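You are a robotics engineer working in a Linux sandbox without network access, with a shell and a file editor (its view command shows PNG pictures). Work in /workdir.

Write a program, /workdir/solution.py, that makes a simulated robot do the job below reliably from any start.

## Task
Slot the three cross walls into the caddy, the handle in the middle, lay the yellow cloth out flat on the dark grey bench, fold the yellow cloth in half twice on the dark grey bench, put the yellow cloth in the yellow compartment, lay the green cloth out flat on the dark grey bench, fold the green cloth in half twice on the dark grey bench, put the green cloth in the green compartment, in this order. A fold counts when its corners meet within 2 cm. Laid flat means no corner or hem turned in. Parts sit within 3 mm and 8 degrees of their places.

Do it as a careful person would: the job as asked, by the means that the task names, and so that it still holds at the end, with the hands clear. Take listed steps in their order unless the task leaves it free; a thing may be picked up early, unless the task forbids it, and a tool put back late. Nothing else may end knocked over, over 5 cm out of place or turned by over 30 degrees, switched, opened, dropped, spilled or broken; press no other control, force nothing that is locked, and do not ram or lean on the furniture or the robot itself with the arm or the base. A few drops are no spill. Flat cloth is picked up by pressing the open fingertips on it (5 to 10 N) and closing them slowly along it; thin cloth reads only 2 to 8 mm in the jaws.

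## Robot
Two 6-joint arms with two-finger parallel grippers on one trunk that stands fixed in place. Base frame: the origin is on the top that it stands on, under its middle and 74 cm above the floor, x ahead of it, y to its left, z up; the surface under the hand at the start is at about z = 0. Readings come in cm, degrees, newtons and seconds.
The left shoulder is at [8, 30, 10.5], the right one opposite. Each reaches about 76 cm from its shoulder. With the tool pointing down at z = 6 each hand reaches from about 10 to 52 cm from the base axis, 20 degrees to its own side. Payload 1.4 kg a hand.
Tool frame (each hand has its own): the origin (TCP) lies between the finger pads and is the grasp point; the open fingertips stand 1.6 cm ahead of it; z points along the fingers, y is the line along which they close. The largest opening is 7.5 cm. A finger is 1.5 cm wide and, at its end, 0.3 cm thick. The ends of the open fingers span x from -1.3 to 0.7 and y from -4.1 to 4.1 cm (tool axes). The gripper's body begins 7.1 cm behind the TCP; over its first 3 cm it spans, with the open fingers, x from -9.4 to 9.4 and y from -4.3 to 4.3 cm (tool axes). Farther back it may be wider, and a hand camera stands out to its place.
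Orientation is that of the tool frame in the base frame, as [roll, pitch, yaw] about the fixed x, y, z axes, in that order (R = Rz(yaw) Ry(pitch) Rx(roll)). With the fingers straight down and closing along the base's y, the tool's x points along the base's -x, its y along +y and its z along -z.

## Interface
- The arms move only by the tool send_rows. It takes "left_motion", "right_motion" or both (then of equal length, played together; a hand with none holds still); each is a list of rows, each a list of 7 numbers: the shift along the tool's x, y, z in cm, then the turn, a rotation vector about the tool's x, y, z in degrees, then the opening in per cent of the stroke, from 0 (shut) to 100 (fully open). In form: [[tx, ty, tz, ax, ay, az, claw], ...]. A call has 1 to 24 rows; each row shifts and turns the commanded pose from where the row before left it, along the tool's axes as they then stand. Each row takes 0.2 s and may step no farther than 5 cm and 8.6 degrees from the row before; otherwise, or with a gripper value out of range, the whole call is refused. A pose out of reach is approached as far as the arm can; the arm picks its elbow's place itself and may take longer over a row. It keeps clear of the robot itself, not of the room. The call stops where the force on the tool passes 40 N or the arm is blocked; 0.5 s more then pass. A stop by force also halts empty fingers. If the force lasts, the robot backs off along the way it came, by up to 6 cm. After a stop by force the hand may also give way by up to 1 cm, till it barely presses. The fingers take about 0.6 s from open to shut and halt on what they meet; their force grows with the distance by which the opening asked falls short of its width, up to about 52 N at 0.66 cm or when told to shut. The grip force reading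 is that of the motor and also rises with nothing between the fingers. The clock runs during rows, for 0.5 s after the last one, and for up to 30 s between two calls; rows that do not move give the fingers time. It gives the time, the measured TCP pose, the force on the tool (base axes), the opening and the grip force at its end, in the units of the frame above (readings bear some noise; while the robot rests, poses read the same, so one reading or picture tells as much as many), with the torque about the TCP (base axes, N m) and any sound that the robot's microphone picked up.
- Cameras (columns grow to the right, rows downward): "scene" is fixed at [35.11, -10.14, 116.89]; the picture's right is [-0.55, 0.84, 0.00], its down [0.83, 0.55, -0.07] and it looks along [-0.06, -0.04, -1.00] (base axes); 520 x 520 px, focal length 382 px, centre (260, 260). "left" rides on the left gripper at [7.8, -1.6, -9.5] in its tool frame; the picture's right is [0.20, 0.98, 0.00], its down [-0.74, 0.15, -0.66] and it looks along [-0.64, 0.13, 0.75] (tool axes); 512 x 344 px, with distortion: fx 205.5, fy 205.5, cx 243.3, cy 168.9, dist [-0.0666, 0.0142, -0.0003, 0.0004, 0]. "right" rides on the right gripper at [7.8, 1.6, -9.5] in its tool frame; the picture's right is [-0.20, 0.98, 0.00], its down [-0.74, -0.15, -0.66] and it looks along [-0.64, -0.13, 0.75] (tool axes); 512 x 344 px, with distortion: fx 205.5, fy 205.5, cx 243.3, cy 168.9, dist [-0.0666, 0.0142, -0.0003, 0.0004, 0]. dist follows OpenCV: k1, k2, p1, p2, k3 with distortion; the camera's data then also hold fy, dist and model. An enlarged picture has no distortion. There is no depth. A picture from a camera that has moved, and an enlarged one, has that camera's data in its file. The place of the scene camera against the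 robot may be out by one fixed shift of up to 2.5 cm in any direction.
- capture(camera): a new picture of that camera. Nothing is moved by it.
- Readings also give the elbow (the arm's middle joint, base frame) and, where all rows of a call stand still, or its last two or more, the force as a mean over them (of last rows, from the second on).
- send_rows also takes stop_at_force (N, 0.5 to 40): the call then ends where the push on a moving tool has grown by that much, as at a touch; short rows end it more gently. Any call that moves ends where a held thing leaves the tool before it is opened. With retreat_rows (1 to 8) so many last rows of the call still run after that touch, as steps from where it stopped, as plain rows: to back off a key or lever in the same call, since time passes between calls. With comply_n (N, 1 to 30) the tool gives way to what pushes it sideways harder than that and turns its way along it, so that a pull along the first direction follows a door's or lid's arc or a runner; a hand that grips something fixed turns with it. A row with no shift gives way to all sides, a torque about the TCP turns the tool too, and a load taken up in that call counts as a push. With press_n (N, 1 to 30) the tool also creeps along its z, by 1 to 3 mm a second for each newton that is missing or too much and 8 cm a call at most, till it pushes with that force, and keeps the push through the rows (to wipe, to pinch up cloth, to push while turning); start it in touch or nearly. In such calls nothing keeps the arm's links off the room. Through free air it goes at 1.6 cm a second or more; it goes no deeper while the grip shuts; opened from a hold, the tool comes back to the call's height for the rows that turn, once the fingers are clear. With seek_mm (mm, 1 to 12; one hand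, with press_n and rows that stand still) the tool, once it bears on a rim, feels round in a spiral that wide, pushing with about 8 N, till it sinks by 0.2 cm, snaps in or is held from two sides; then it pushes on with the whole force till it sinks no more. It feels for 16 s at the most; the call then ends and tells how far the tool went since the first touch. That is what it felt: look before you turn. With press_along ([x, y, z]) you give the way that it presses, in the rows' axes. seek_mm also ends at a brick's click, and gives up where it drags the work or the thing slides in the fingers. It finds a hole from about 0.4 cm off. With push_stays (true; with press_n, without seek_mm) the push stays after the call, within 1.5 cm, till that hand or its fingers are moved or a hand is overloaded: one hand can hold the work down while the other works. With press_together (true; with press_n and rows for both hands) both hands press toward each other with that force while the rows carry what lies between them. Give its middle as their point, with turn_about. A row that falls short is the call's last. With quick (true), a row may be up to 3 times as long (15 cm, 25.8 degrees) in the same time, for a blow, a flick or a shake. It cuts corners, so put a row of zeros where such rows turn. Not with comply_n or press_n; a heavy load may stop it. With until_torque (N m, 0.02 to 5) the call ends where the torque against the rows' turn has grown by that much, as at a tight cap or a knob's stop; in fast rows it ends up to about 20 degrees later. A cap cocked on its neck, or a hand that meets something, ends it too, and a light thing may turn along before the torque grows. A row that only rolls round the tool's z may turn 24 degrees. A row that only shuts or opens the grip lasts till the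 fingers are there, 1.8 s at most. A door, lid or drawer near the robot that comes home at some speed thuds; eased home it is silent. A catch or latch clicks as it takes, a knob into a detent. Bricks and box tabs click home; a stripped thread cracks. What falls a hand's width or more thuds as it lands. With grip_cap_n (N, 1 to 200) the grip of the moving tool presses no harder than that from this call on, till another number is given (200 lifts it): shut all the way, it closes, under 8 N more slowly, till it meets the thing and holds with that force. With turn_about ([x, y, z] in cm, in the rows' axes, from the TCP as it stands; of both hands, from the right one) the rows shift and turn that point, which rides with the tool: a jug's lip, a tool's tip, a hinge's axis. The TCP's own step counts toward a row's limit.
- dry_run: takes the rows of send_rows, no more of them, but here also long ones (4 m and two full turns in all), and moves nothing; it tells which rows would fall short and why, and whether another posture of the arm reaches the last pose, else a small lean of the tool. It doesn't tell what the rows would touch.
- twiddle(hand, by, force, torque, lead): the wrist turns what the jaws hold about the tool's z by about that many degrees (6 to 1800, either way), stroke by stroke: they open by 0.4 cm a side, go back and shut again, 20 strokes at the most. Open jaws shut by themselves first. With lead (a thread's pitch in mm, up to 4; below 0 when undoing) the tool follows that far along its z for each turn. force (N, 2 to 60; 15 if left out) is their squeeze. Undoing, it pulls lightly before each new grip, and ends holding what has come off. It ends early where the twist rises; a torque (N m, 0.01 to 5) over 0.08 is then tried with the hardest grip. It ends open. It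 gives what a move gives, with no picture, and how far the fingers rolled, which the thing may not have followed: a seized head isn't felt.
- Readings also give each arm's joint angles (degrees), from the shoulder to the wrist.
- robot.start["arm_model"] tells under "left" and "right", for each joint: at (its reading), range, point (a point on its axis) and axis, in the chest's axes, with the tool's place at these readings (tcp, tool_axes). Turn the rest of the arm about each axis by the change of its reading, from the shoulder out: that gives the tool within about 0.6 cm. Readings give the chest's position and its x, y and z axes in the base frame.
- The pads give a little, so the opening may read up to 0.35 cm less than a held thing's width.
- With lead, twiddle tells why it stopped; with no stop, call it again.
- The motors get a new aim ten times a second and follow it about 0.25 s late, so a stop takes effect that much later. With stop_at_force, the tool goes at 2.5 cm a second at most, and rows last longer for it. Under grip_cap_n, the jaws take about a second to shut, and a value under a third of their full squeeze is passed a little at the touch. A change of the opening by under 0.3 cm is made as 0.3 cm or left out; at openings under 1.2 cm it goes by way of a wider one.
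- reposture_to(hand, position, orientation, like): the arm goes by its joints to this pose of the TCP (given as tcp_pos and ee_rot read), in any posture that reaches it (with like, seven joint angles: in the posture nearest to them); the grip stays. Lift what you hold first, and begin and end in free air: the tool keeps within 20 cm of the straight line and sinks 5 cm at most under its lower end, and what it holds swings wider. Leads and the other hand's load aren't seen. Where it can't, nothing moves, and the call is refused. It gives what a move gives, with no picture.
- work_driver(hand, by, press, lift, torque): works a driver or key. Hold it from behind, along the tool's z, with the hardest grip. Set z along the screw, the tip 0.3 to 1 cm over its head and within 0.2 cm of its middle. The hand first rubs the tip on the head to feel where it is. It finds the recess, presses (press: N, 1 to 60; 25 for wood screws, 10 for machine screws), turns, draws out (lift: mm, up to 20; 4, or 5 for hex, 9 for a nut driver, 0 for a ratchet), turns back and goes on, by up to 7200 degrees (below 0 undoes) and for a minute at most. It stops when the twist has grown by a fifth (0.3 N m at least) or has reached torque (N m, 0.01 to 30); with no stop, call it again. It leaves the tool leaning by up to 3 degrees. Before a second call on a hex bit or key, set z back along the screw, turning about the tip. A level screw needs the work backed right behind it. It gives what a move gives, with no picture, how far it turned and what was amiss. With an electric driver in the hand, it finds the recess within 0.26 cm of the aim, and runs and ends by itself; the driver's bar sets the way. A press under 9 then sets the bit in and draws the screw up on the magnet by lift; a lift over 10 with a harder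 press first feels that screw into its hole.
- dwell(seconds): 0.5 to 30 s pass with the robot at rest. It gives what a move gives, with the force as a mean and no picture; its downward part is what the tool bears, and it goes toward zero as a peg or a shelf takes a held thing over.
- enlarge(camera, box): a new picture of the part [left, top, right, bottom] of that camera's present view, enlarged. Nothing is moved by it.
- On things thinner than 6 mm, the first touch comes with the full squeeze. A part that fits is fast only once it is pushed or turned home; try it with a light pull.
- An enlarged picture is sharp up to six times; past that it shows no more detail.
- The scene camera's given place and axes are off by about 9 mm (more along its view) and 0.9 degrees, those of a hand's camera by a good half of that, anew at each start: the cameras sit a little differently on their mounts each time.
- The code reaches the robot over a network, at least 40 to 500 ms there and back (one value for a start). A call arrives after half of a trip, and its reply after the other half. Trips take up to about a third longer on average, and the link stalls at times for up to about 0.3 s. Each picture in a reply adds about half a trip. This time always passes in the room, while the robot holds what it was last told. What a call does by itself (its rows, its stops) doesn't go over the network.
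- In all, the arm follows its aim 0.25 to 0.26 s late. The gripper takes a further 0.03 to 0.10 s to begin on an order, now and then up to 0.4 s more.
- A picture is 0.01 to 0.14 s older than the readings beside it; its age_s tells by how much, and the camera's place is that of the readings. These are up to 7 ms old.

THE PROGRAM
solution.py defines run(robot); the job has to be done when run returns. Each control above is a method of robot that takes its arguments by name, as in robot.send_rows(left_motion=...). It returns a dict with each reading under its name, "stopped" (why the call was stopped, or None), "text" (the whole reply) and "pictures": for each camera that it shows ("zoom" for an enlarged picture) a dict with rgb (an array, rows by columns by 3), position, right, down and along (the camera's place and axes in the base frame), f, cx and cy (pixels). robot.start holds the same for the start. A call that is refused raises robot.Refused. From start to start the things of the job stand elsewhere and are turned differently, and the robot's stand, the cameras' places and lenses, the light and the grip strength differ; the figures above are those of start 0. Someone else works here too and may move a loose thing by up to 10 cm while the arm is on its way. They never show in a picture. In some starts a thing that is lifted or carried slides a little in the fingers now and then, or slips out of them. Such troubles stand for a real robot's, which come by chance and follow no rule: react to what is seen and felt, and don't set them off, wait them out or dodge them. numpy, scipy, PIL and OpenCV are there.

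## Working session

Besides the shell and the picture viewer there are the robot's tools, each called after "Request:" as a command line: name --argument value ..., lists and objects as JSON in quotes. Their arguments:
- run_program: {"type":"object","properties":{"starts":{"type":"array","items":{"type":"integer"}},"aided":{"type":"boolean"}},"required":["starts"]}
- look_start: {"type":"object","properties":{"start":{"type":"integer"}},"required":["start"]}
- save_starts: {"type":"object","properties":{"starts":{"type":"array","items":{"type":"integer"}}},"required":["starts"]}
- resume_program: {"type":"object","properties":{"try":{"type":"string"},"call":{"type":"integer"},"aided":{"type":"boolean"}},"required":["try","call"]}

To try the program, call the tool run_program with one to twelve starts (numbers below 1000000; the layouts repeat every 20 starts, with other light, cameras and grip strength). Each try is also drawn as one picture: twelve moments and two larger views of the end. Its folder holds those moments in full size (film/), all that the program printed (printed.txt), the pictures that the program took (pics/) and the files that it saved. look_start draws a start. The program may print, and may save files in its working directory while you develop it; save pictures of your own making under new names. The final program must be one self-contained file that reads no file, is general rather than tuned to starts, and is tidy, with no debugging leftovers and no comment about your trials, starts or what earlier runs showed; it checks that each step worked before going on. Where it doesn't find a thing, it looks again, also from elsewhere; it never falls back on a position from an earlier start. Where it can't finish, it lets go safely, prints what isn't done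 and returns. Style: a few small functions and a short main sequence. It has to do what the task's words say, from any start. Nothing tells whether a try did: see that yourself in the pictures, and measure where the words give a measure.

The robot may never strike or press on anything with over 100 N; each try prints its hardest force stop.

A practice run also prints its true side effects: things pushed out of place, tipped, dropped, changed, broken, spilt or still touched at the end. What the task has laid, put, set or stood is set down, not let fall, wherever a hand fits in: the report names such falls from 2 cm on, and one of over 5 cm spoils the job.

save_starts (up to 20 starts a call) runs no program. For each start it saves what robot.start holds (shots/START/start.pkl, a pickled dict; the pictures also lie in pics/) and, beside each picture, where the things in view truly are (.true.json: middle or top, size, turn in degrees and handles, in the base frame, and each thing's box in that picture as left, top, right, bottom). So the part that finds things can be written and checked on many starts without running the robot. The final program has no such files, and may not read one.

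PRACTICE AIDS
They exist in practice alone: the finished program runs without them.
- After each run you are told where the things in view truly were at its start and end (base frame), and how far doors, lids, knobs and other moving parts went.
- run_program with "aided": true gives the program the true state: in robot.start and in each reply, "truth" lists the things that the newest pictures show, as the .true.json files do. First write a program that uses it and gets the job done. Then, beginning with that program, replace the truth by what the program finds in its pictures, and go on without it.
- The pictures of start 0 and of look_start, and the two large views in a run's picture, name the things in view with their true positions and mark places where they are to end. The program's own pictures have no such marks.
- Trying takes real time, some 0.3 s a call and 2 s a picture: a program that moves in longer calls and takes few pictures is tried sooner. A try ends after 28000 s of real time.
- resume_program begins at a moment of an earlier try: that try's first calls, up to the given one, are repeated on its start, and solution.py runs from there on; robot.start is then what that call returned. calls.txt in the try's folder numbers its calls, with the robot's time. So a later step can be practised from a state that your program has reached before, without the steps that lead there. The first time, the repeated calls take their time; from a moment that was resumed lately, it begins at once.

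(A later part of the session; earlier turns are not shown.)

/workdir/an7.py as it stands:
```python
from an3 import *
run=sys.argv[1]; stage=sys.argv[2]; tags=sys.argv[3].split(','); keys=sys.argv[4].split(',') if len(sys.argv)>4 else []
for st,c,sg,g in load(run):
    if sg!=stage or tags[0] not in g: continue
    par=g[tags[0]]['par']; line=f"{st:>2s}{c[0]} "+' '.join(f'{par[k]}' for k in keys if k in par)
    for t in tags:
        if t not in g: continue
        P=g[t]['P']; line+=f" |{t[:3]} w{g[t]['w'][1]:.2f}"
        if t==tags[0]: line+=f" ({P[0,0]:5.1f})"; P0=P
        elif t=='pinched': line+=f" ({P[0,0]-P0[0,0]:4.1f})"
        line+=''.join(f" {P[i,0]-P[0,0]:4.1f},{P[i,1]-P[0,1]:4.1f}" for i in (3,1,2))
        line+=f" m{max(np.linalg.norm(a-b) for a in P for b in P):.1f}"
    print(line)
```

```bash
cd /workdir; cat src/f_cell.py src/g_walls.py
```

```text
class Cell:
    """The robot and what it knows of the things on the bench."""

    def __init__(self, robot):
        self.robot = robot
        self.arms = self.left, self.right = Arm(robot, 'left'), Arm(robot, 'right')
        self.scene = self.given = View(robot.start['pictures']['scene'])
        self.caddy = self.rest = self.watched = None  # watched: the caddy as the left camera sees it
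        self.waiting, self.slotted = list(PLACES), []  # the walls in the rest and in the caddy

    def overhead(self, points=None):
        """A new picture from the scene camera, enlarged round the points."""
        view = capture(self.robot, 'scene') if points is None else enlarge(self.robot, 'scene', self.scene, points)
        return view.carried(self.given.pose, self.scene.pose)

    def stand_aside(self, right=-85., left=-5., radius=25.):
        """Draw the hands in toward these bearings from their bases: together, or else one after the other."""
        poses = {arm: arm.reaching(at(arm.base + radius * heading(angle), 14), (5, 0, 0))
                 for arm, angle in zip(self.arms, (left, right)) if angle is not None}
        try:
            drive({arm: arm.route(*pose, 13) for arm, pose in poses.items()})
        except Stopped:
            for arm, pose in poses.items():
                arm.move(*arm.route(*pose, 13))

    def slot(self, index, flip=0):
        """The wall for a slot (-1, 0 or 1) at its place."""
        wall = END_WALL if index else HANDLE_WALL
        return wall.placed(self.caddy.point(index * PITCH, 0, .5), self.caddy.axes @ turn((90 + flip) * UP))

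    def screens(self):
        """What may hide a thing from a camera."""
        return [hand_of(arm) for arm in self.arms] + [self.slot(index) for index in self.slotted]

    def locate(self, view, body, others=(), shift=1., turn_by=2.5):
        """The thing on the bench where this picture shows it."""
        found, share = fit(view, body, on_bench(body, shift, turn_by, .25, .4), [*self.screens(), *others])
        note(f'   locate share {share:.2f} moved {found.origin - body.origin} {turn_of(found.axes @ body.axes.T)}')  # dev
        keep(view, [found], self.screens() + list(others))  # dev
        if share < SEEN:
            raise Lost('a part is not where it was')
        return found

    def search(self, what, spot):
        """What `spot` finds in a scene picture, with the arms out of the way here or there."""
        for right, left in ((-65, -5), (-100, 30), (10, -5)):
            self.stand_aside(right, left)
            found = spot(self.overhead())
            if found is not None:
                return found
        raise Trouble(f'{what} was not found')

    def find_caddy(self):
        rough = self.search('the caddy', spot_caddy)
        self.caddy = upright(self.locate(self.overhead(rough.corners()), rough, turn_by=4))

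    def find_rest(self):
        self.rest = self.search('the wall rest', lambda view: spot_rest(view, self.caddy, self.waiting))

    def persist(self, step, *what):
        """Do a step; if it fails, lift the hands, look anew where things are and try again."""
        for _ in range(2):
            try:
                return step(self, *what)
            except (Trouble, self.robot.Refused) as trouble:
                note('RETRY', step.__name__, repr(trouble))  # dev
                self.lift_hands()
                self.find_caddy()
                self.find_rest()
        return step(self, *what)

    def let_go(self):
        """Set down what the hands still hold, open them and lift them."""
        for arm in self.arms:
            arm.anchor()
            if arm.opening == 0 and arm.width > HELD:
                with contextlib.suppress(Trouble):
                    arm.move((at(arm.aim[0], 1.5),), step=1, stop_at_force=10)
            with contextlib.suppress(Trouble):
                arm.move((None, None, max(arm.opening, 3)), grip=1)
        self.lift_hands()

    def lift_hands(self):
        for arm in self.arms:
            arm.anchor()
            with contextlib.suppress(Trouble):
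                arm.move((at(arm.aim[0], max(arm.aim[0][2], 12)),), step=1.5)


def survey(cell):
    """Measure, on the caddy, how far the arms and the cameras are off."""
    for attempt in range(3):
        rough = (attempt == 0 and spot_caddy(cell.scene)) or cell.search('the caddy', spot_caddy)
        rough, _ = fit(cell.overhead() if attempt else cell.scene, rough, on_bench(rough, 1.5, 3, 2, .6))
        seen, share = fit(cell.overhead(rough.corners()), rough, on_bench(rough, .4, 1, 1.5, .6))
        sightings = []
        for toward, lean in ((115, 15), (80, 40), (40, 10)):
            drive({arm: arm.route(*viewpoint(arm, seen.edges(6)[0], lambda way: -abs(wrap(bearing(way) + arm.side * toward)) / 60,
                                             [lean]), 13) for arm in cell.arms})
            sightings += [Sighting(arm, capture(cell.robot, arm.name), upright(seen)) for arm in cell.arms]
        cell.caddy, misfits = solve_errors(cell.arms, sightings, upright(seen))
        note(f'survey share {share:.2f} {A(*[s.share for s in sightings])} misfits {A(*misfits)} caddy {cell.caddy.origin} {turn_of(cell.caddy.axes)[2]:.2f}')  # dev
        for arm in cell.arms:
            arm.aim = arm.pose
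            note(f'   {arm.name} {arm.error}')  # dev
        if share > SEEN and sorted(misfits)[-2] < 4:
            cell.scene = cell.scene.carried(seen.pose, cell.caddy.pose)
            return
    raise Trouble('the cameras do not agree on the caddy')


# ---------------------------------------------------------------- the walls

HOVER, WALL_OPENING, WALL_WIDTHS = 4.6, 2.6, (.25, .7)
BACK = -15.  # the hand keeps in front of this x, clear of the room's wall


def holds_wall(arm):
    return arm.opening == 0 and WALL_WIDTHS[0] < arm.width < WALL_WIDTHS[1]


def plan_grasp(cell, wall, goal):
    """The cost, the hand's pose on the wall and the turns of wall and goal, for the best grasp that suits both; or None."""
    arm, found = cell.right, []
    spots = [(0, 0, 3.7), (2, 0, 3.7)] if wall.high[:, 2].max() > 4 else [(0, 0, 1.8)]
    for spot, lean, *flips in itertools.product(spots, range(0, 46, 3), (0, 180), (0, 180)):
        grasp = np.array(spot), tool(0, lean)
        ends = [(body.origin, body.axes @ turn(flip * UP)) for body, flip in zip((wall, goal), flips)]
        poses = [carried(grasp, ORIGIN, end) for end in ends]
        margin = min(arm.margin(*raised(pose, height)) for pose in poses for height in (0, HOVER + 1))
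        lenses = [arm.eye.carried(ORIGIN, pose).origin for pose in poses]
        room = min(min(dist(lens, arm.base) - 9.8, cell.caddy.gap(lens) - 3) for lens in lenses)
        if margin > 4 and room > 0:
            found.append((lean + 30 * spot[0] + 10 * max(2 - room, 0) + max(18 - margin, 0), grasp, *flips))
    return min(found, key=lambda plan: plan[0], default=None)


def grip(arm, holder, pose, look_at, opening, widths):
    """Close the fingers at `pose` on a part of `holder`, corrected by what `look_at` makes of the hand's picture."""
    arm.move(*arm.route(*raised(pose, HOVER), 12, opening))
    pose = carried(pose, holder.pose, look_at(look(arm)).pose)
    arm.move(*arm.route(*raised(pose, 2.5), 0)[-2:], step=2)
    arm.move(pose, step=1.3)
    settle(arm, tries=1)
    log(arm, 'before grip')  # dev
    arm.move((None, None, 0), (None, None, 0), grip=1.5)
    log(arm, 'gripped')  # dev
    if not widths[0] < arm.width < widths[1]:
        arm.move((None, None, opening), ())
        raise Lost('the fingers missed')
    return pose


def watch_slot(cell, goal):
    """Bring the left camera to where it sees the slot from the side, and find the caddy in its picture."""
    arm, corners = cell.left, np.r_[goal.corners(), goal.corners() + 7 * UP]
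    arm.move(*arm.route(*viewpoint(arm, corners, lambda way: 2 * min(abs(way @ goal.axes[:, 1]), .7), clear=13), 13, 0))
    cell.watched = cell.caddy
    for points, off in ((None, .6), (np.r_[corners + 5 * X, corners - 5 * X], .15)):
        view = look(arm, points)
        cell.watched, share = fit(view, cell.watched, freedoms(view.origin, off * np.eye(3), 2 * off * np.eye(3)), cell.screens())
        note(f'   watch share {share:.2f} {cell.watched.origin - cell.caddy.origin} {turn_of(cell.watched.axes @ cell.caddy.axes.T)}')  # dev
        keep(view, [cell.watched], cell.screens())  # dev
    if share < SEEN:
        raise Lost('the caddy is not where it was')
    if max(map(dist, cell.watched.corners(), cell.caddy.corners())) > .7:
        cell.caddy = upright(cell.watched)


def tilted(wall, pivot, angle):
    return wall.carried((pivot, np.eye(3)), (pivot, turn(angle * wall.axes[:, 1])))


def sight_wall(cell, wall, caddy, doubt=1., guesses=None):
    """The wall, which is in or over the caddy, where the left camera shows it along its length and in height."""
    corners = np.r_[wall.corners() + max(doubt, 1) * UP, wall.corners() * [1, 1, 0]]
    view = look(cell.left, np.r_[corners + 4 * X, corners - 4 * X])
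    others = [wall.carried(caddy.pose, cell.watched.pose), *cell.screens()]
    fits = [fit(view, cell.watched, on_bench(cell.watched, off, off), others) for off in (.04, .4)]
    cell.watched = fits[fits[1][1] > 1.15 * fits[0][1]][0]
    keep(view, [cell.watched], others)  # dev
    view, pivot, (along, across, up) = view.carried(cell.watched.pose, caddy.pose), cell.right.pose[0], wall.axes.T
    ways = freedoms(pivot, [.6 * doubt * along, .03 * across, .4 * doubt * up], [2.5 * doubt * across, .2 * up])
    found, share = wall, 0.
    for i, guess in enumerate(guesses or [tilted(wall, pivot, angle * doubt) for angle in (0, -3, 3, -7, 7, -11, 11)]):
        if guesses or i < 3 or share < 1.5 * SEEN:
            found, share = max((found, share), (new := fit(view, guess, ways, [caddy, *cell.screens()])), key=lambda each: each[1])
            note(f'    guess {i} share {new[1]:.2f} ends {A(*[new[0].point(e, 0, 0)[2] - wall.origin[2] for e in (-9, 9)])}')  # dev
    note(f'   shares {fits[0][1]:.2f} {fits[1][1]:.2f} {share:.2f} moved {(found.origin - wall.origin) @ wall.axes} {turn_of(wall.axes.T @ found.axes)}')  # dev
    keep(view, [found], [caddy] + cell.screens())  # dev
    if share < SEEN:
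        raise Lost('the wall is not to be seen')
    return found


def in_plane(wall, goal):
    """The wall, put in the plane of its slot."""
    tip, axes = carried(wall.pose, goal.pose, ORIGIN)
    return wall.placed(*carried((tip * [1, 0, 1], turn(turn_of(axes) * Y)), ORIGIN, goal.pose))


def offset_of(wall, goal):
    """How far the wall's worse end is from its goal along its length, across it and in height."""
    return np.abs([(wall.point(end, 0, 0) - goal.point(end, 0, 0)) @ goal.axes for end in (-10, 10)]).max(0)


def level_wall(cell, wall, gripped):
    """Press a wall that has tilted in the fingers on a free part of the bench, till it sits level again."""
    def room(stand):
        return min(body.gap(stand.point(x, 0, 2)) for body in (cell.caddy, cell.rest) for x in range(-18, 13, 3))

    arm, level = cell.right, wall.placed(gripped.axes @ (wall.origin @ wall.axes), gripped.axes)
    stands = [level.placed(at(arm.base + 32 * heading(angle)), turn(angle * UP)) for angle in range(30, -31, -5)]
    pose = carried(ORIGIN, level.pose, max(stands, key=lambda stand: min(room(stand), 6)).pose)
    note('  levelling', pose[0])  # dev
    arm.move(*arm.route(*raised(pose, 7), pose[0][2] + 11), step=2.5, spin=5)
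    arm.move(pose, step=.7)
    bear([arm], PRESS)
    log(arm, 'levelled')  # dev
    bear([arm], 0)
    return level


def align_wall(cell, wall, goal):
    """Bring the held wall right over its slot; gives the wall in the hand's axes and the caddy as the hand sees it."""
    arm = cell.right
    for attempt in range(5):
        caddy, pose = cell.locate(look(arm), cell.caddy, [wall.carried(ORIGIN, arm.pose)]), arm.pose
        if attempt == 1:
            wall = sight_wall(cell, wall.carried(ORIGIN, pose), caddy).carried(pose, ORIGIN)
        held, over = wall.carried(ORIGIN, pose), goal.placed(*raised(goal.carried(cell.caddy.pose, caddy.pose).pose, HOVER))
        note(f'  align off {offset_of(held, over)} true {true_wall(cell, goal)}')  # dev
        if attempt and (offset_of(held, over) < (.25, .2, .6)).all():
            break
        arm.move(carried(pose, held.pose, over.pose), step=1.5, spin=3)
        settle(arm, within=.1, tries=2)
    return wall, caddy


def enter_slot(cell, wall, seat, caddy, drift, twist):
    """Lower the held wall, swaying it across the slot's mouth; tells whether both its ends went in."""
    arm, across = cell.right, seat.axes[:, 1]
    tip, axes = carried(ORIGIN, wall.pose, seat.pose)
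    arm.move((tip + 2 * UP - drift * across, axes), step=.5)
    log(arm, 'mouth')  # dev
    sways = (1.9, 1, 1), (1.8, -1, -1), (1.7, 1, -1), (1.6, -1, 1), (1.3, 0, 0), (.9, 0, 0)
    arm.move(*[(tip + height * UP + (.45 * sway - drift) * across, turn(twist * swing * UP) @ axes)
               for height, sway, swing in sways], step=.4)
    log(arm, 'half down')  # dev
    if arm.pose[0][2] > tip[2] + 2.1:
        return False
    seen = sight_wall(cell, in_plane(wall.carried(ORIGIN, arm.pose), seat), caddy)
    note(f'  half off {offset_of(seen, seat)} {(seen.origin - seat.origin) @ seat.axes} true {true_wall(cell, seat)}')  # dev
    return offset_of(seen, seat)[2] < 2.1


def sink_wall(cell, wall, goal, seat):
    """Let the wall sink in its slots; while one end stays up, shift it toward the other. Tells whether it is home."""
    arm = cell.right
    for _ in range(4):
        arm.move((None, None, WALL_OPENING), (), raised(carried(ORIGIN, wall.pose, seat.pose), .4), grip=1)
        caddy = cell.locate(look(arm), cell.caddy, [seat])
        seat = goal.carried(cell.caddy.pose, caddy.pose)
        perched = [tilted(seat.placed(seat.point(-.3 * end, 0, 0), seat.axes), seat.point(9 * end, 0, 0), 3.1 * end) for end in (-1, 1)]
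        seen = sight_wall(cell, seat, caddy, .45, [seat, *perched, seat.placed(*raised(seat.pose, 1))])
        back, front = (seen.point(end, 0, 0)[2] - seat.origin[2] for end in (-9, 9))
        note(f'  sunk {back:.2f} {front:.2f} {(seen.origin - seat.origin) @ seat.axes} true {true_wall(cell, seat)}')  # dev
        if max(back, front) < .5:
            return True
        arm.move(raised(carried(ORIGIN, wall.pose, seat.pose), .4))
        arm.move((None, None, 0), (), grip=1.5)
        arm.move((arm.aim[0] + .8 * np.sign(back - front) * seat.axes[:, 0],), (), step=.2)
    return False


def seat_wall(cell, gripped, index, flip):
    """Bring a wall (given in the hand's axes, as it was gripped) home in its slot."""
    watch_slot(cell, cell.slot(index))
    arm, goal, wall, drift = cell.right, cell.slot(index, flip), gripped, 0.
    tip, axes = carried(ORIGIN, wall.pose, goal.pose)
    arm.move(*arm.route(tip + (HOVER + 3) * UP, axes, tip[2] + 10), step=2.5, spin=5)
    if not holds_wall(arm):
        arm.move((tip + HOVER * UP, None, WALL_OPENING))
        if sink_wall(cell, wall, goal, goal.carried(cell.caddy.pose, cell.locate(look(arm), cell.caddy, [goal]).pose)):
            return
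        arm.move((tip + (HOVER + 1) * UP,), step=1)
    for attempt in range(9):
        arm.move((), (), (), ())
        held = wall.carried(ORIGIN, arm.pose)
        wall = sight_wall(cell, held, cell.locate(look(arm), cell.caddy, [held]), 2.5).carried(arm.pose, ORIGIN)
        if np.linalg.norm(turn_of(gripped.axes.T @ wall.axes)) > 6.5:
            wall = level_wall(cell, wall, gripped)
            tip, axes = carried(ORIGIN, wall.pose, goal.pose)
            arm.move(*arm.route(tip + (HOVER + 3) * UP, axes, tip[2] + 10), step=2.5, spin=5)
            continue
        wall, caddy = align_wall(cell, wall, goal)
        seat = goal.carried(cell.caddy.pose, caddy.pose)
        if enter_slot(cell, wall, seat, caddy, drift, min(2 * attempt, 2.5)) and sink_wall(cell, wall, goal, seat):
            return
        held = wall.carried(ORIGIN, arm.pose)
        seat = goal.carried(cell.caddy.pose, cell.locate(look(arm), cell.caddy, [held]).pose)
        drift = np.clip(drift + .6 * (held.origin - seat.origin) @ seat.axes[:, 1], -.6, .6)
        note(f'  stuck drift {drift:.2f} true {true_wall(cell, goal)}')  # dev
        tip, axes = carried(ORIGIN, wall.pose, seat.pose)
        arm.move((tip + 2 * UP, axes), (tip + (HOVER + 1) * UP,), step=1)
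    raise Trouble('a wall does not go down in its slot')


def choose_wall(cell, index):
    """The place in the rest of a wall for this slot, and the plan for it; an awkward rest is set straight first."""
    for attempt in range(2):
        plans = {place: plan for place in cell.waiting if bool(place) == bool(index)
                 if (plan := plan_grasp(cell, PLACES[place].placed(cell.rest.point(0, place, .5), cell.rest.axes), cell.slot(index)))}
        if plans:
            return min(plans.items(), key=lambda item: item[1][0])
        if attempt or not index:
            raise Trouble('no grasp suits both the rest and the slot')
        place = at([30, cell.caddy.origin[1] - 25])
        move_rest(cell, place, [angle for angle in range(0, 360, 20)
                                if plan_grasp(cell, END_WALL.placed(place + .5 * UP, turn(angle * UP)), cell.slot(index))])


def take_wall(cell, index):
    """Lift a wall for this slot out of the rest; gives it in the hand's axes, and the turn that it is to have in the slot."""
    arm = cell.right
    place, (_, grasp, turned, flip) = choose_wall(cell, index)
    note(f'== slot {index} place {place} grasp {grasp[0]} lean {np.degrees(np.arcsin(grasp[1][0, 2])):.0f}')  # dev
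    start = cell.rest.point(0, place, .5), cell.rest.axes @ turn(turned * UP)
    pose = grip(arm, cell.rest, carried(grasp, ORIGIN, start), lambda view: cell.locate(view, cell.rest, [cell.caddy]),
                WALL_OPENING, WALL_WIDTHS)
    arm.move(raised(pose, HOVER), step=1.5)
    cell.waiting.remove(place)
    cell.rest = rest_with(cell.waiting).placed(*cell.rest.pose)
    return PLACES[place].carried(grasp, ORIGIN), flip


def slot_wall(cell, index):
    """Take a wall from the rest and put it in this slot."""
    wall, flip = cell.persist(take_wall, index)
    cell.persist(seat_wall, wall, index, flip)
    cell.right.move(raised(cell.right.aim, 6), step=2)
    cell.slotted.append(index)
    note(f'  released {true_wall(cell, cell.slot(index))}')  # dev


def move_rest(cell, place, angles=range(0, 360, 15)):
    """Carry the rest, by one of its rails, to this place and one of these angles."""
    arm, rest, found = cell.right, cell.rest, []
    for rail, yaw, lean, goal in itertools.product((-4.8, 4.8), (-90, 90), (0, 10, 20), [turn(a * UP) for a in angles]):
        grasp = np.array([rail, 0, .75]), tool(yaw, lean)
        poses = [carried(grasp, ORIGIN, end) for end in (rest.pose, (place, goal))]
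        margin = min(arm.margin(*pose) for pose in poses)
        room = min(min(dist(pose[0], arm.base) - 6, dist(arm.eye.carried(ORIGIN, pose).origin, arm.base)) for pose in poses)
        rolls = [arm.attitude(*pose)[2] for pose in poses]
        back = min(tip[0] - abs(axes[0]) @ [9.4, 4.3, 0] for tip, axes in poses)
        found.append((min(margin, 6) + min(room, 14) + 3 * min(back - BACK, 0) - lean / 10 - np.ptp(rolls) / 90, len(found), *poses))
    _, _, start, end = max(found)
    note(f'== move rest {start[0]} {arm.attitude(*start)} -> {end[0]} {arm.attitude(*end)}')  # dev
    pose = grip(arm, rest, start, lambda view: cell.locate(view, rest, [cell.caddy]), 3.6, (1.2, 2))
    try:
        arm.move(*arm.route(*raised(end, 1), 2.6), step=2, spin=4)
        arm.move(raised(end, -.1), step=.8)
    finally:
        cell.rest = upright(rest.carried(start, arm.pose))
        arm.move((at(arm.aim[0], end[0][2] - .1),), (None, None, 3.6), (None, None, 3.6), (at(arm.aim[0], 6.7),), step=2, grip=1)
        cell.rest = upright(cell.locate(look(arm), cell.rest, [cell.caddy]))
```

```bash
cd /workdir; python3 an7.py 080 twice before,pinched,down,done path; echo; cat an3.py; python3 an7.py 079 twice before,pinched,down,done
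```

```text
144y low |bef w4.98 ( 14.5) -0.2, 0.5 -28.0, 0.3 -27.9,-0.0 m28.0 |pin w0.32 (-3.8)  0.8, 1.0 -23.9, 0.2 -23.6, 0.3 m24.7 |dow w0.30  0.5, 1.0 -3.7,-0.5 -3.0,-0.9 m4.8 |don w2.98 -1.6, 0.9  0.3,-0.6  1.1,-1.0 m3.4
144g arc |bef w5.02 ( 14.4) -0.1, 0.8 -27.8, 0.6 -27.6, 0.1 m27.8 |pin w0.34 (-3.6)  0.4, 1.0 -24.2, 0.5 -23.8,-0.1 m24.7 |dow w0.32  0.3, 1.0 -3.6, 0.3 -3.2,-0.5 m4.3 |don w2.98 -1.3, 1.1  0.9, 0.0  1.3,-0.8 m3.2
145y low |bef w5.05 ( 14.6) -0.1, 0.5 -27.7, 1.0 -27.4, 0.2 m27.7 |pin w0.33 (-3.5)  0.7, 0.9 -24.2, 0.6 -23.9,-0.2 m24.9 |dow w0.32  0.3, 0.9 -6.1,-1.0 -5.7,-2.1 m7.1 |don w3.01 -1.6, 0.6 -2.0,-1.4 -1.5,-2.4 m3.1
145g low |bef w5.04 ( 14.4) -0.2, 0.5 -27.7, 0.8 -27.3, 0.3 m27.7 |pin w0.32 (-3.4)  0.5, 0.9 -24.3, 0.9 -23.9, 0.4 m24.8 |dow w0.32  0.2, 0.9 -5.8, 0.1 -5.6,-0.5 m6.5 |don w3.03 -0.9, 0.8 -1.0,-0.3 -0.9,-1.0 m2.0
146y mid |bef w4.96 ( 14.4) -0.4, 0.4 -27.9, 0.3 -28.1,-0.0 m28.1 |pin w0.32 (-3.8)  0.9, 0.9 -24.1, 0.4 -24.3, 0.0 m25.2 |dow w0.32  0.6, 0.9 -3.3,-0.1 -3.5,-0.4 m4.8 |don w3.02 -0.8, 0.9  0.7, 0.0  0.5,-0.2 m2.0
146g mid |bef w5.02 ( 14.2) -0.2, 0.6 -27.8, 0.6 -27.8, 0.2 m27.8 |pin w0.49 (-3.3)  0.4, 0.8 -24.5, 0.3 -24.5,-0.1 m25.0 |dow w0.49  0.1, 0.8 -4.2,-0.6 -4.2,-1.0 m4.9 |don w2.96 -0.7, 0.8  0.7,-0.0  0.7,-0.5 m2.1
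147y arc |bef w5.00 ( 14.5) -0.2, 0.9 -27.8, 0.4 -27.6, 0.2 m27.8 |pin w0.36 (-3.5)  0.8, 1.3 -24.3, 0.2 -24.2,-0.1 m25.1 |dow w0.36  0.3, 1.3 -3.5,-0.2 -3.4,-0.5 m4.6 |don w3.02 -0.8, 1.1  1.1,-0.2  1.1,-0.5 m2.5
147g arc |bef w4.97 ( 14.5) -0.2, 0.3 -27.8, 0.7 -27.7, 0.2 m27.8 |pin w0.36 (-4.0)  0.8, 0.4 -23.8, 0.8 -23.7, 0.3 m24.6 |dow w0.36  0.6, 0.4 -3.4, 0.6 -3.3, 0.0 m4.4 |don w3.06 -0.7, 0.4  0.6, 0.5  0.6,-0.1 m1.6
148y mid |bef w5.04 ( 14.3) -0.0, 0.9 -27.9, 0.7 -27.8, 0.1 m27.9 |pin w0.32 (-3.4)  0.9, 1.2 -24.5, 0.6 -24.4,-0.0 m25.4 |dow w0.32  0.5, 1.3 -3.7,-0.1 -3.5,-0.7 m4.9 |don w3.02 -0.6, 1.2  0.4, 0.3  0.5,-0.1 m2.0
148g mid |bef w4.97 ( 14.2)  0.1, 1.0 -27.8, 0.7 -27.6, 0.2 m27.9 |pin w0.29 (-3.2)  0.5, 1.2 -24.6, 0.7 -24.4, 0.2 m25.1 |dow w0.29  0.3, 1.1 -3.6,-0.2 -3.4,-0.8 m4.5 |don w3.02 -0.4, 0.9  1.3,-0.3  1.3,-0.8 m2.7
149y low |bef w4.98 ( 14.4) -0.3, 0.5 -27.6, 0.6 -27.5, 0.1 m27.6 |pin w0.34 (-3.5)  0.9, 0.9 -24.1, 0.6 -24.0, 0.1 m25.0 |dow w0.34  0.6, 1.1 -4.7,-0.5 -4.6,-1.0 m6.0 |don w2.96 -1.1, 0.8 -1.1,-0.6 -1.0,-1.1 m2.0
149g low |bef w4.98 ( 14.4) -0.4, 0.5 -27.8, 0.4 -27.7,-0.0 m27.8 |pin w0.34 (-3.5)  0.6, 0.8 -24.4, 0.4 -24.2,-0.0 m25.1 |dow w0.34  0.4, 0.8 -3.9, 0.1 -3.7,-0.3 m4.7 |don w2.96 -1.1, 0.9  0.1, 0.2  0.2,-0.2 m1.7
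150y arc |bef w5.02 ( 14.6) -0.2, 0.6 -27.9, 0.4 -27.9,-0.2 m27.9 |pin w0.37 (-3.4)  0.9, 1.1 -24.5, 0.7 -24.4, 0.1 m25.4 |dow w0.37  0.4, 1.2 -3.8, 0.3 -3.8,-0.2 m5.0 |don w3.01 -1.0, 1.1  0.7, 0.1  0.8,-0.4 m2.3
150g mid |bef w4.99 ( 14.5) -0.1, 0.4 -28.2, 0.4 -28.1,-0.2 m28.2 |pin w0.34 (-3.9)  0.7, 0.5 -23.3, 0.2 -23.0,-0.2 m24.1 |dow w0.34  0.5, 0.5 -3.4, 0.3 -3.0,-0.6 m4.3 |don w2.98 -2.0, 0.9  0.0, 0.0  0.3,-0.9 m3.1
151y mid |bef w4.94 ( 14.7) -0.4, 0.5 -27.9, 0.1 -28.0,-0.2 m28.0 |pin w0.32 (-3.5)  0.7, 1.0 -24.4,-0.2 -24.5,-0.5 m25.3 |dow w0.31  0.4, 1.0 -5.5,-1.7 -5.5,-2.1 m7.0 |don w2.96 -1.2, 1.3 -1.1,-1.2 -1.3,-1.6 m3.0
151g low |bef w4.97 ( 14.6) -0.3, 0.4 -27.7, 0.4 -27.7,-0.1 m27.7 |pin w0.38 (-3.8)  0.8, 0.5 -23.9, 0.0 -23.9,-0.5 m24.7 |dow w0.38  0.7, 0.5 -4.4,-0.4 -4.2,-0.9 m5.6 |don w2.95 -0.6, 0.5 -0.8,-0.5 -0.7,-1.0 m1.7
153y arc |bef w5.04 ( 14.7) -0.2, 2.2 -27.8,-0.1 -27.6,-0.6 m27.8 |pin w0.33 (-3.9)  0.1, 2.1 -23.9,-0.2 -23.7,-0.8 m24.1 |dow w0.33  0.1, 2.1 -3.1, 0.2 -2.9,-0.3 m4.1 |don w2.97 -0.7, 2.1  0.3, 0.3  0.5,-0.2 m2.8
153g arc |bef w4.99 ( 14.6) -28.1,-0.0 -0.7, 0.5 -28.7, 0.6 m28.7 |pin w0.37 (-2.2) -25.7,-0.6 -1.1, 0.5 -26.4, 0.2 m26.4 |dow w0.20 -3.3,-1.2 -0.9, 0.3 -4.1,-0.6 m4.7 |don w2.99  3.2,-2.3  3.3,-0.2  2.4,-1.6 m3.9
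163y mid |bef w5.04 ( 14.4) -0.4, 0.9 -27.8, 0.3 -27.8, 0.2 m27.8 |pin w0.33 (-3.8)  0.5, 1.2 -23.8, 0.7 -23.6, 0.9 m24.4 |dow w0.31  0.3, 1.2 -3.8,-0.4 -3.0,-0.9 m5.0 |don w2.98 -1.8, 1.2 -0.1,-0.8  0.7,-1.2 m3.5

import json,glob,sys,numpy as np,itertools
np.set_printoptions(precision=1,suppress=True,linewidth=200)
def load(run):
    for f in sorted(glob.glob(f'runs/{run}_start*/rec.jsonl')):
        G={}
        k=0
        for l in open(f):
            d=json.loads(l); d['P']=np.array(d['P'])
            if d['tag']=='before': k+=1
            G.setdefault((k,d['colour'],d['stage']),{})[d['tag']]=d
        for key,g in G.items(): yield f.split('/')[1][9:],key[1],key[2],g
def s(a): return ' '.join(f'{x:5.1f}' for x in np.ravel(a))
if __name__=='__main__':
  for st,c,stage,g in load(sys.argv[1]):
    if stage!=sys.argv[2] or 'before' not in g: continue
    P=g['before']['P']; o=np.lexsort((-P[:,1],-np.sign(P[:,0]))) 
    print(st,c,g['before']['par'],'n',g['before']['n'])
    for t in sys.argv[3].split(','):
        if t in g: d=g[t]; print(f'  {t:8s}','|'.join(s(p) for p in d['P'][o]),' T',s(d['tips'][0]),'|',s(d['tips'][1]),'w',d['w'])
132y  |bef w5.00 (-14.3)  0.9, 0.2 27.9, 0.2 28.3, 1.0 m28.3 |pin w0.31 ( 0.4)  0.7, 0.3 25.6, 1.0 24.7, 1.4 m25.6 |dow w0.31  0.9, 0.3  5.8, 0.9  5.0, 1.1 m6.2 |don w3.01  0.9, 0.3  0.3, 1.0  1.6, 1.2 m2.4
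132g  |bef w5.00 (-14.2) 27.5, 0.9  0.1, 0.2 27.6, 0.1 m27.6 |pin w0.32 ( 0.5) 24.4, 1.2  0.1, 0.1 24.5, 0.2 m24.5 |dow w0.32  4.5, 2.2  0.2, 0.3  4.5, 1.1 m5.1 |don w3.03  2.5, 2.0  0.1, 0.2  0.3, 1.2 m3.7
133y  |bef w4.98 (-14.5)  0.6, 0.9 27.7, 0.1 27.8, 0.7 m27.8 |pin w0.36 ( 0.3)  0.4, 0.9 25.9, 0.5 24.7, 0.8 m25.9 |dow w0.36  0.7, 0.9  4.6, 0.6  3.7, 0.9 m5.0 |don w3.03  0.8, 0.8 -0.7, 0.4  0.3, 0.8 m1.8
134y  |bef w4.97 (-14.1)  0.2, 0.9 27.9, 0.3 27.8, 0.4 m27.9 |pin w0.32 ( 2.1) -1.6, 2.8 23.5, 3.3 22.2, 2.5 m25.1 |dow w0.29 -1.0, 2.6  3.3, 3.3  2.3, 2.6 m5.5 |don w2.99 -0.9, 2.6 -2.4, 3.2 -0.9, 2.8 m4.1
134g  |bef w5.00 (-14.6)  0.5, 0.9 27.9, 0.2 28.0, 0.6 m28.0 |pin w0.36 ( 0.4)  0.3, 1.0 25.2, 0.8 24.4, 0.9 m25.2 |dow w0.32  0.4, 1.0  4.0, 0.7  3.3, 0.9 m4.5 |don w3.02  0.5, 1.0 -1.1, 0.5 -0.0, 0.8 m1.7
135y  |bef w4.96 (-14.2)  0.1, 1.0 28.1, 0.5 27.9, 0.5 m28.1 |pin w0.28 ( 0.9) -0.1, 1.2 26.4, 2.6 26.2, 2.1 m26.5 |dow w0.27  0.3, 1.1  5.3, 1.5  5.1, 1.0 m6.1 |don w2.95  0.3, 1.1 -1.2, 0.4  0.1, 0.1 m1.7
135g  |bef w4.97 (-13.0)  0.1, 1.0 28.0, 0.5 27.8, 0.5 m28.0 |pin w0.29 ( 0.9) -0.1, 1.0 26.5, 2.6 26.4, 2.4 m26.7 |dow w0.29  0.2, 1.0  5.1, 2.4  4.6, 2.8 m6.9 |don w3.01  0.3, 1.0 -1.7, 0.6 -0.2, 0.8 m2.0
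136y  |bef w4.99 (-14.4)  0.6, 0.7 27.9, 0.1 28.1, 0.7 m28.1 |pin w0.37 ( 0.1)  0.6, 0.7 25.8, 0.7 24.8, 0.8 m25.8 |dow w0.34  0.6, 0.7  4.4, 0.9  3.6, 1.1 m4.8 |don w3.04  0.6, 0.7 -0.9, 0.7 -0.2, 1.0 m1.8
136g  |bef w4.90 (-13.7)  0.3, 0.9 28.1, 0.2 28.2, 0.6 m28.2 |pin w0.37 ( 0.4)  0.1, 0.8 25.2, 0.6 24.5, 0.7 m25.2 |dow w0.37  0.4, 0.8  4.4, 0.7  3.8, 0.8 m4.8 |don w3.04  0.4, 0.8 -0.8, 0.8  0.2, 0.8 m1.7
137y  |bef w4.98 (-14.5)  0.4, 0.8 27.7, 0.2 27.6, 0.3 m27.7 |pin w0.46 ( 0.0)  0.3, 0.9 25.2, 0.8 24.3, 0.4 m25.3 |dow w0.30  0.4, 1.0  5.6, 0.5  5.1, 0.2 m6.1 |don w2.96  0.4, 1.0  0.4, 0.4  1.3, 0.3 m1.6
137g  |bef w4.99 (-14.0)  0.5, 0.7 27.5, 0.4 27.6, 0.6 m27.6 |pin w0.35 ( 0.6)  0.0, 1.1 24.3, 1.4 23.5, 1.5 m24.3 |dow w0.34  0.5, 0.9  4.9, 0.8  4.5, 0.8 m5.2 |don w3.01  0.5, 0.9 -0.7, 0.5  0.7, 0.4 m1.6
138y  |bef w4.96 (-14.2)  0.1, 1.0 28.1, 0.3 27.9, 0.5 m28.1 |pin w0.33 ( 0.4) -0.1, 1.1 26.5, 1.6 26.5, 2.3 m26.6 |dow w0.33  0.2, 1.1  5.3, 1.2  5.5, 1.2 m6.2 |don w3.02  0.2, 1.1 -0.7, 0.2  0.2, 0.2 m1.4
138g  |bef w4.99 (-14.4)  0.6, 0.7 28.2, 0.0 28.1, 0.4 m28.2 |pin w0.31 ( 1.7) -0.5, 1.8 24.0, 2.2 23.3, 2.0 m24.5 |dow w0.31  0.1, 1.6  2.7, 2.5  2.3, 2.6 m4.2 |don w2.96  0.1, 1.5 -2.8, 3.1 -1.1, 2.9 m4.2
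139y  |bef w4.99 (-14.3)  0.6, 0.8 28.1, 0.3 28.2, 0.7 m28.2 |pin w0.33 ( 0.2)  0.5, 0.9 25.4, 0.6 24.4, 0.8 m25.4 |dow w0.31  0.7, 0.9  4.6, 0.8  3.8, 1.1 m5.0 |don w3.00  0.7, 0.8 -0.5, 0.6  0.5, 0.9 m1.8
139g  |bef w4.97 (-14.6)  0.6, 0.7 28.0, 0.0 28.1, 0.3 m28.1
139g  |bef w4.97 (-14.2)  0.3, 0.8 27.8, 1.1 27.6, 2.1 m27.9 |pin w0.36 ( 0.7)  0.2, 1.0 23.4, 2.5 23.4, 2.9 m23.6 |dow w0.36  0.9, 0.8  6.5, 0.6  6.6, 1.0 m7.3 |don w3.02  0.9, 0.8 -2.3,-0.2 -1.6,-0.2 m3.5
141y  |bef w4.92 (-14.4)  0.2, 0.8 28.0, 0.2 28.0, 0.3 m28.0 |pin w0.35 ( 0.3)  0.1, 0.9 26.6, 2.4 25.7, 1.3 m26.8 |dow w0.35  0.5, 0.9  5.1, 1.5  4.8, 0.8 m6.5 |don w3.05  0.5, 0.8 -0.8, 0.9  0.4, 0.5 m1.4
141g  |bef w5.00 (-14.4)  0.3, 0.9 28.1, 0.3 28.0, 0.7 m28.1 |pin w0.35 ( 1.4) -0.7, 2.3 24.1, 2.5 23.4, 2.6 m24.7 |dow w0.35 -0.8, 2.6  3.5, 3.6  3.0, 3.8 m5.3 |don w2.98 -0.8, 2.6 -2.1, 4.0 -0.6, 3.9 m4.5
142y  |bef w5.00 (-14.4)  0.6, 0.8 28.0, 0.2 28.2, 0.8 m28.3 |pin w0.37 ( 0.5)  0.4, 1.0 25.4, 0.8 24.6, 1.0 m25.5 |dow w0.33  0.6, 0.9  4.5, 0.4  3.8, 0.7 m5.0 |don w3.00  0.6, 0.9 -0.8, 0.4 -0.0, 0.7 m1.7
142g  |bef w4.96 (-14.3)  0.5, 0.7 28.1, 0.0 28.1, 0.5 m28.1 |pin w0.33 ( 0.3)  0.4, 0.7 25.2, 0.4 24.4, 0.6 m25.2 |dow w0.30  0.6, 0.6  4.1, 0.6  3.5, 0.9 m4.5 |don w3.03  0.6, 0.6 -0.9, 0.6  0.2, 0.8 m1.7
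```

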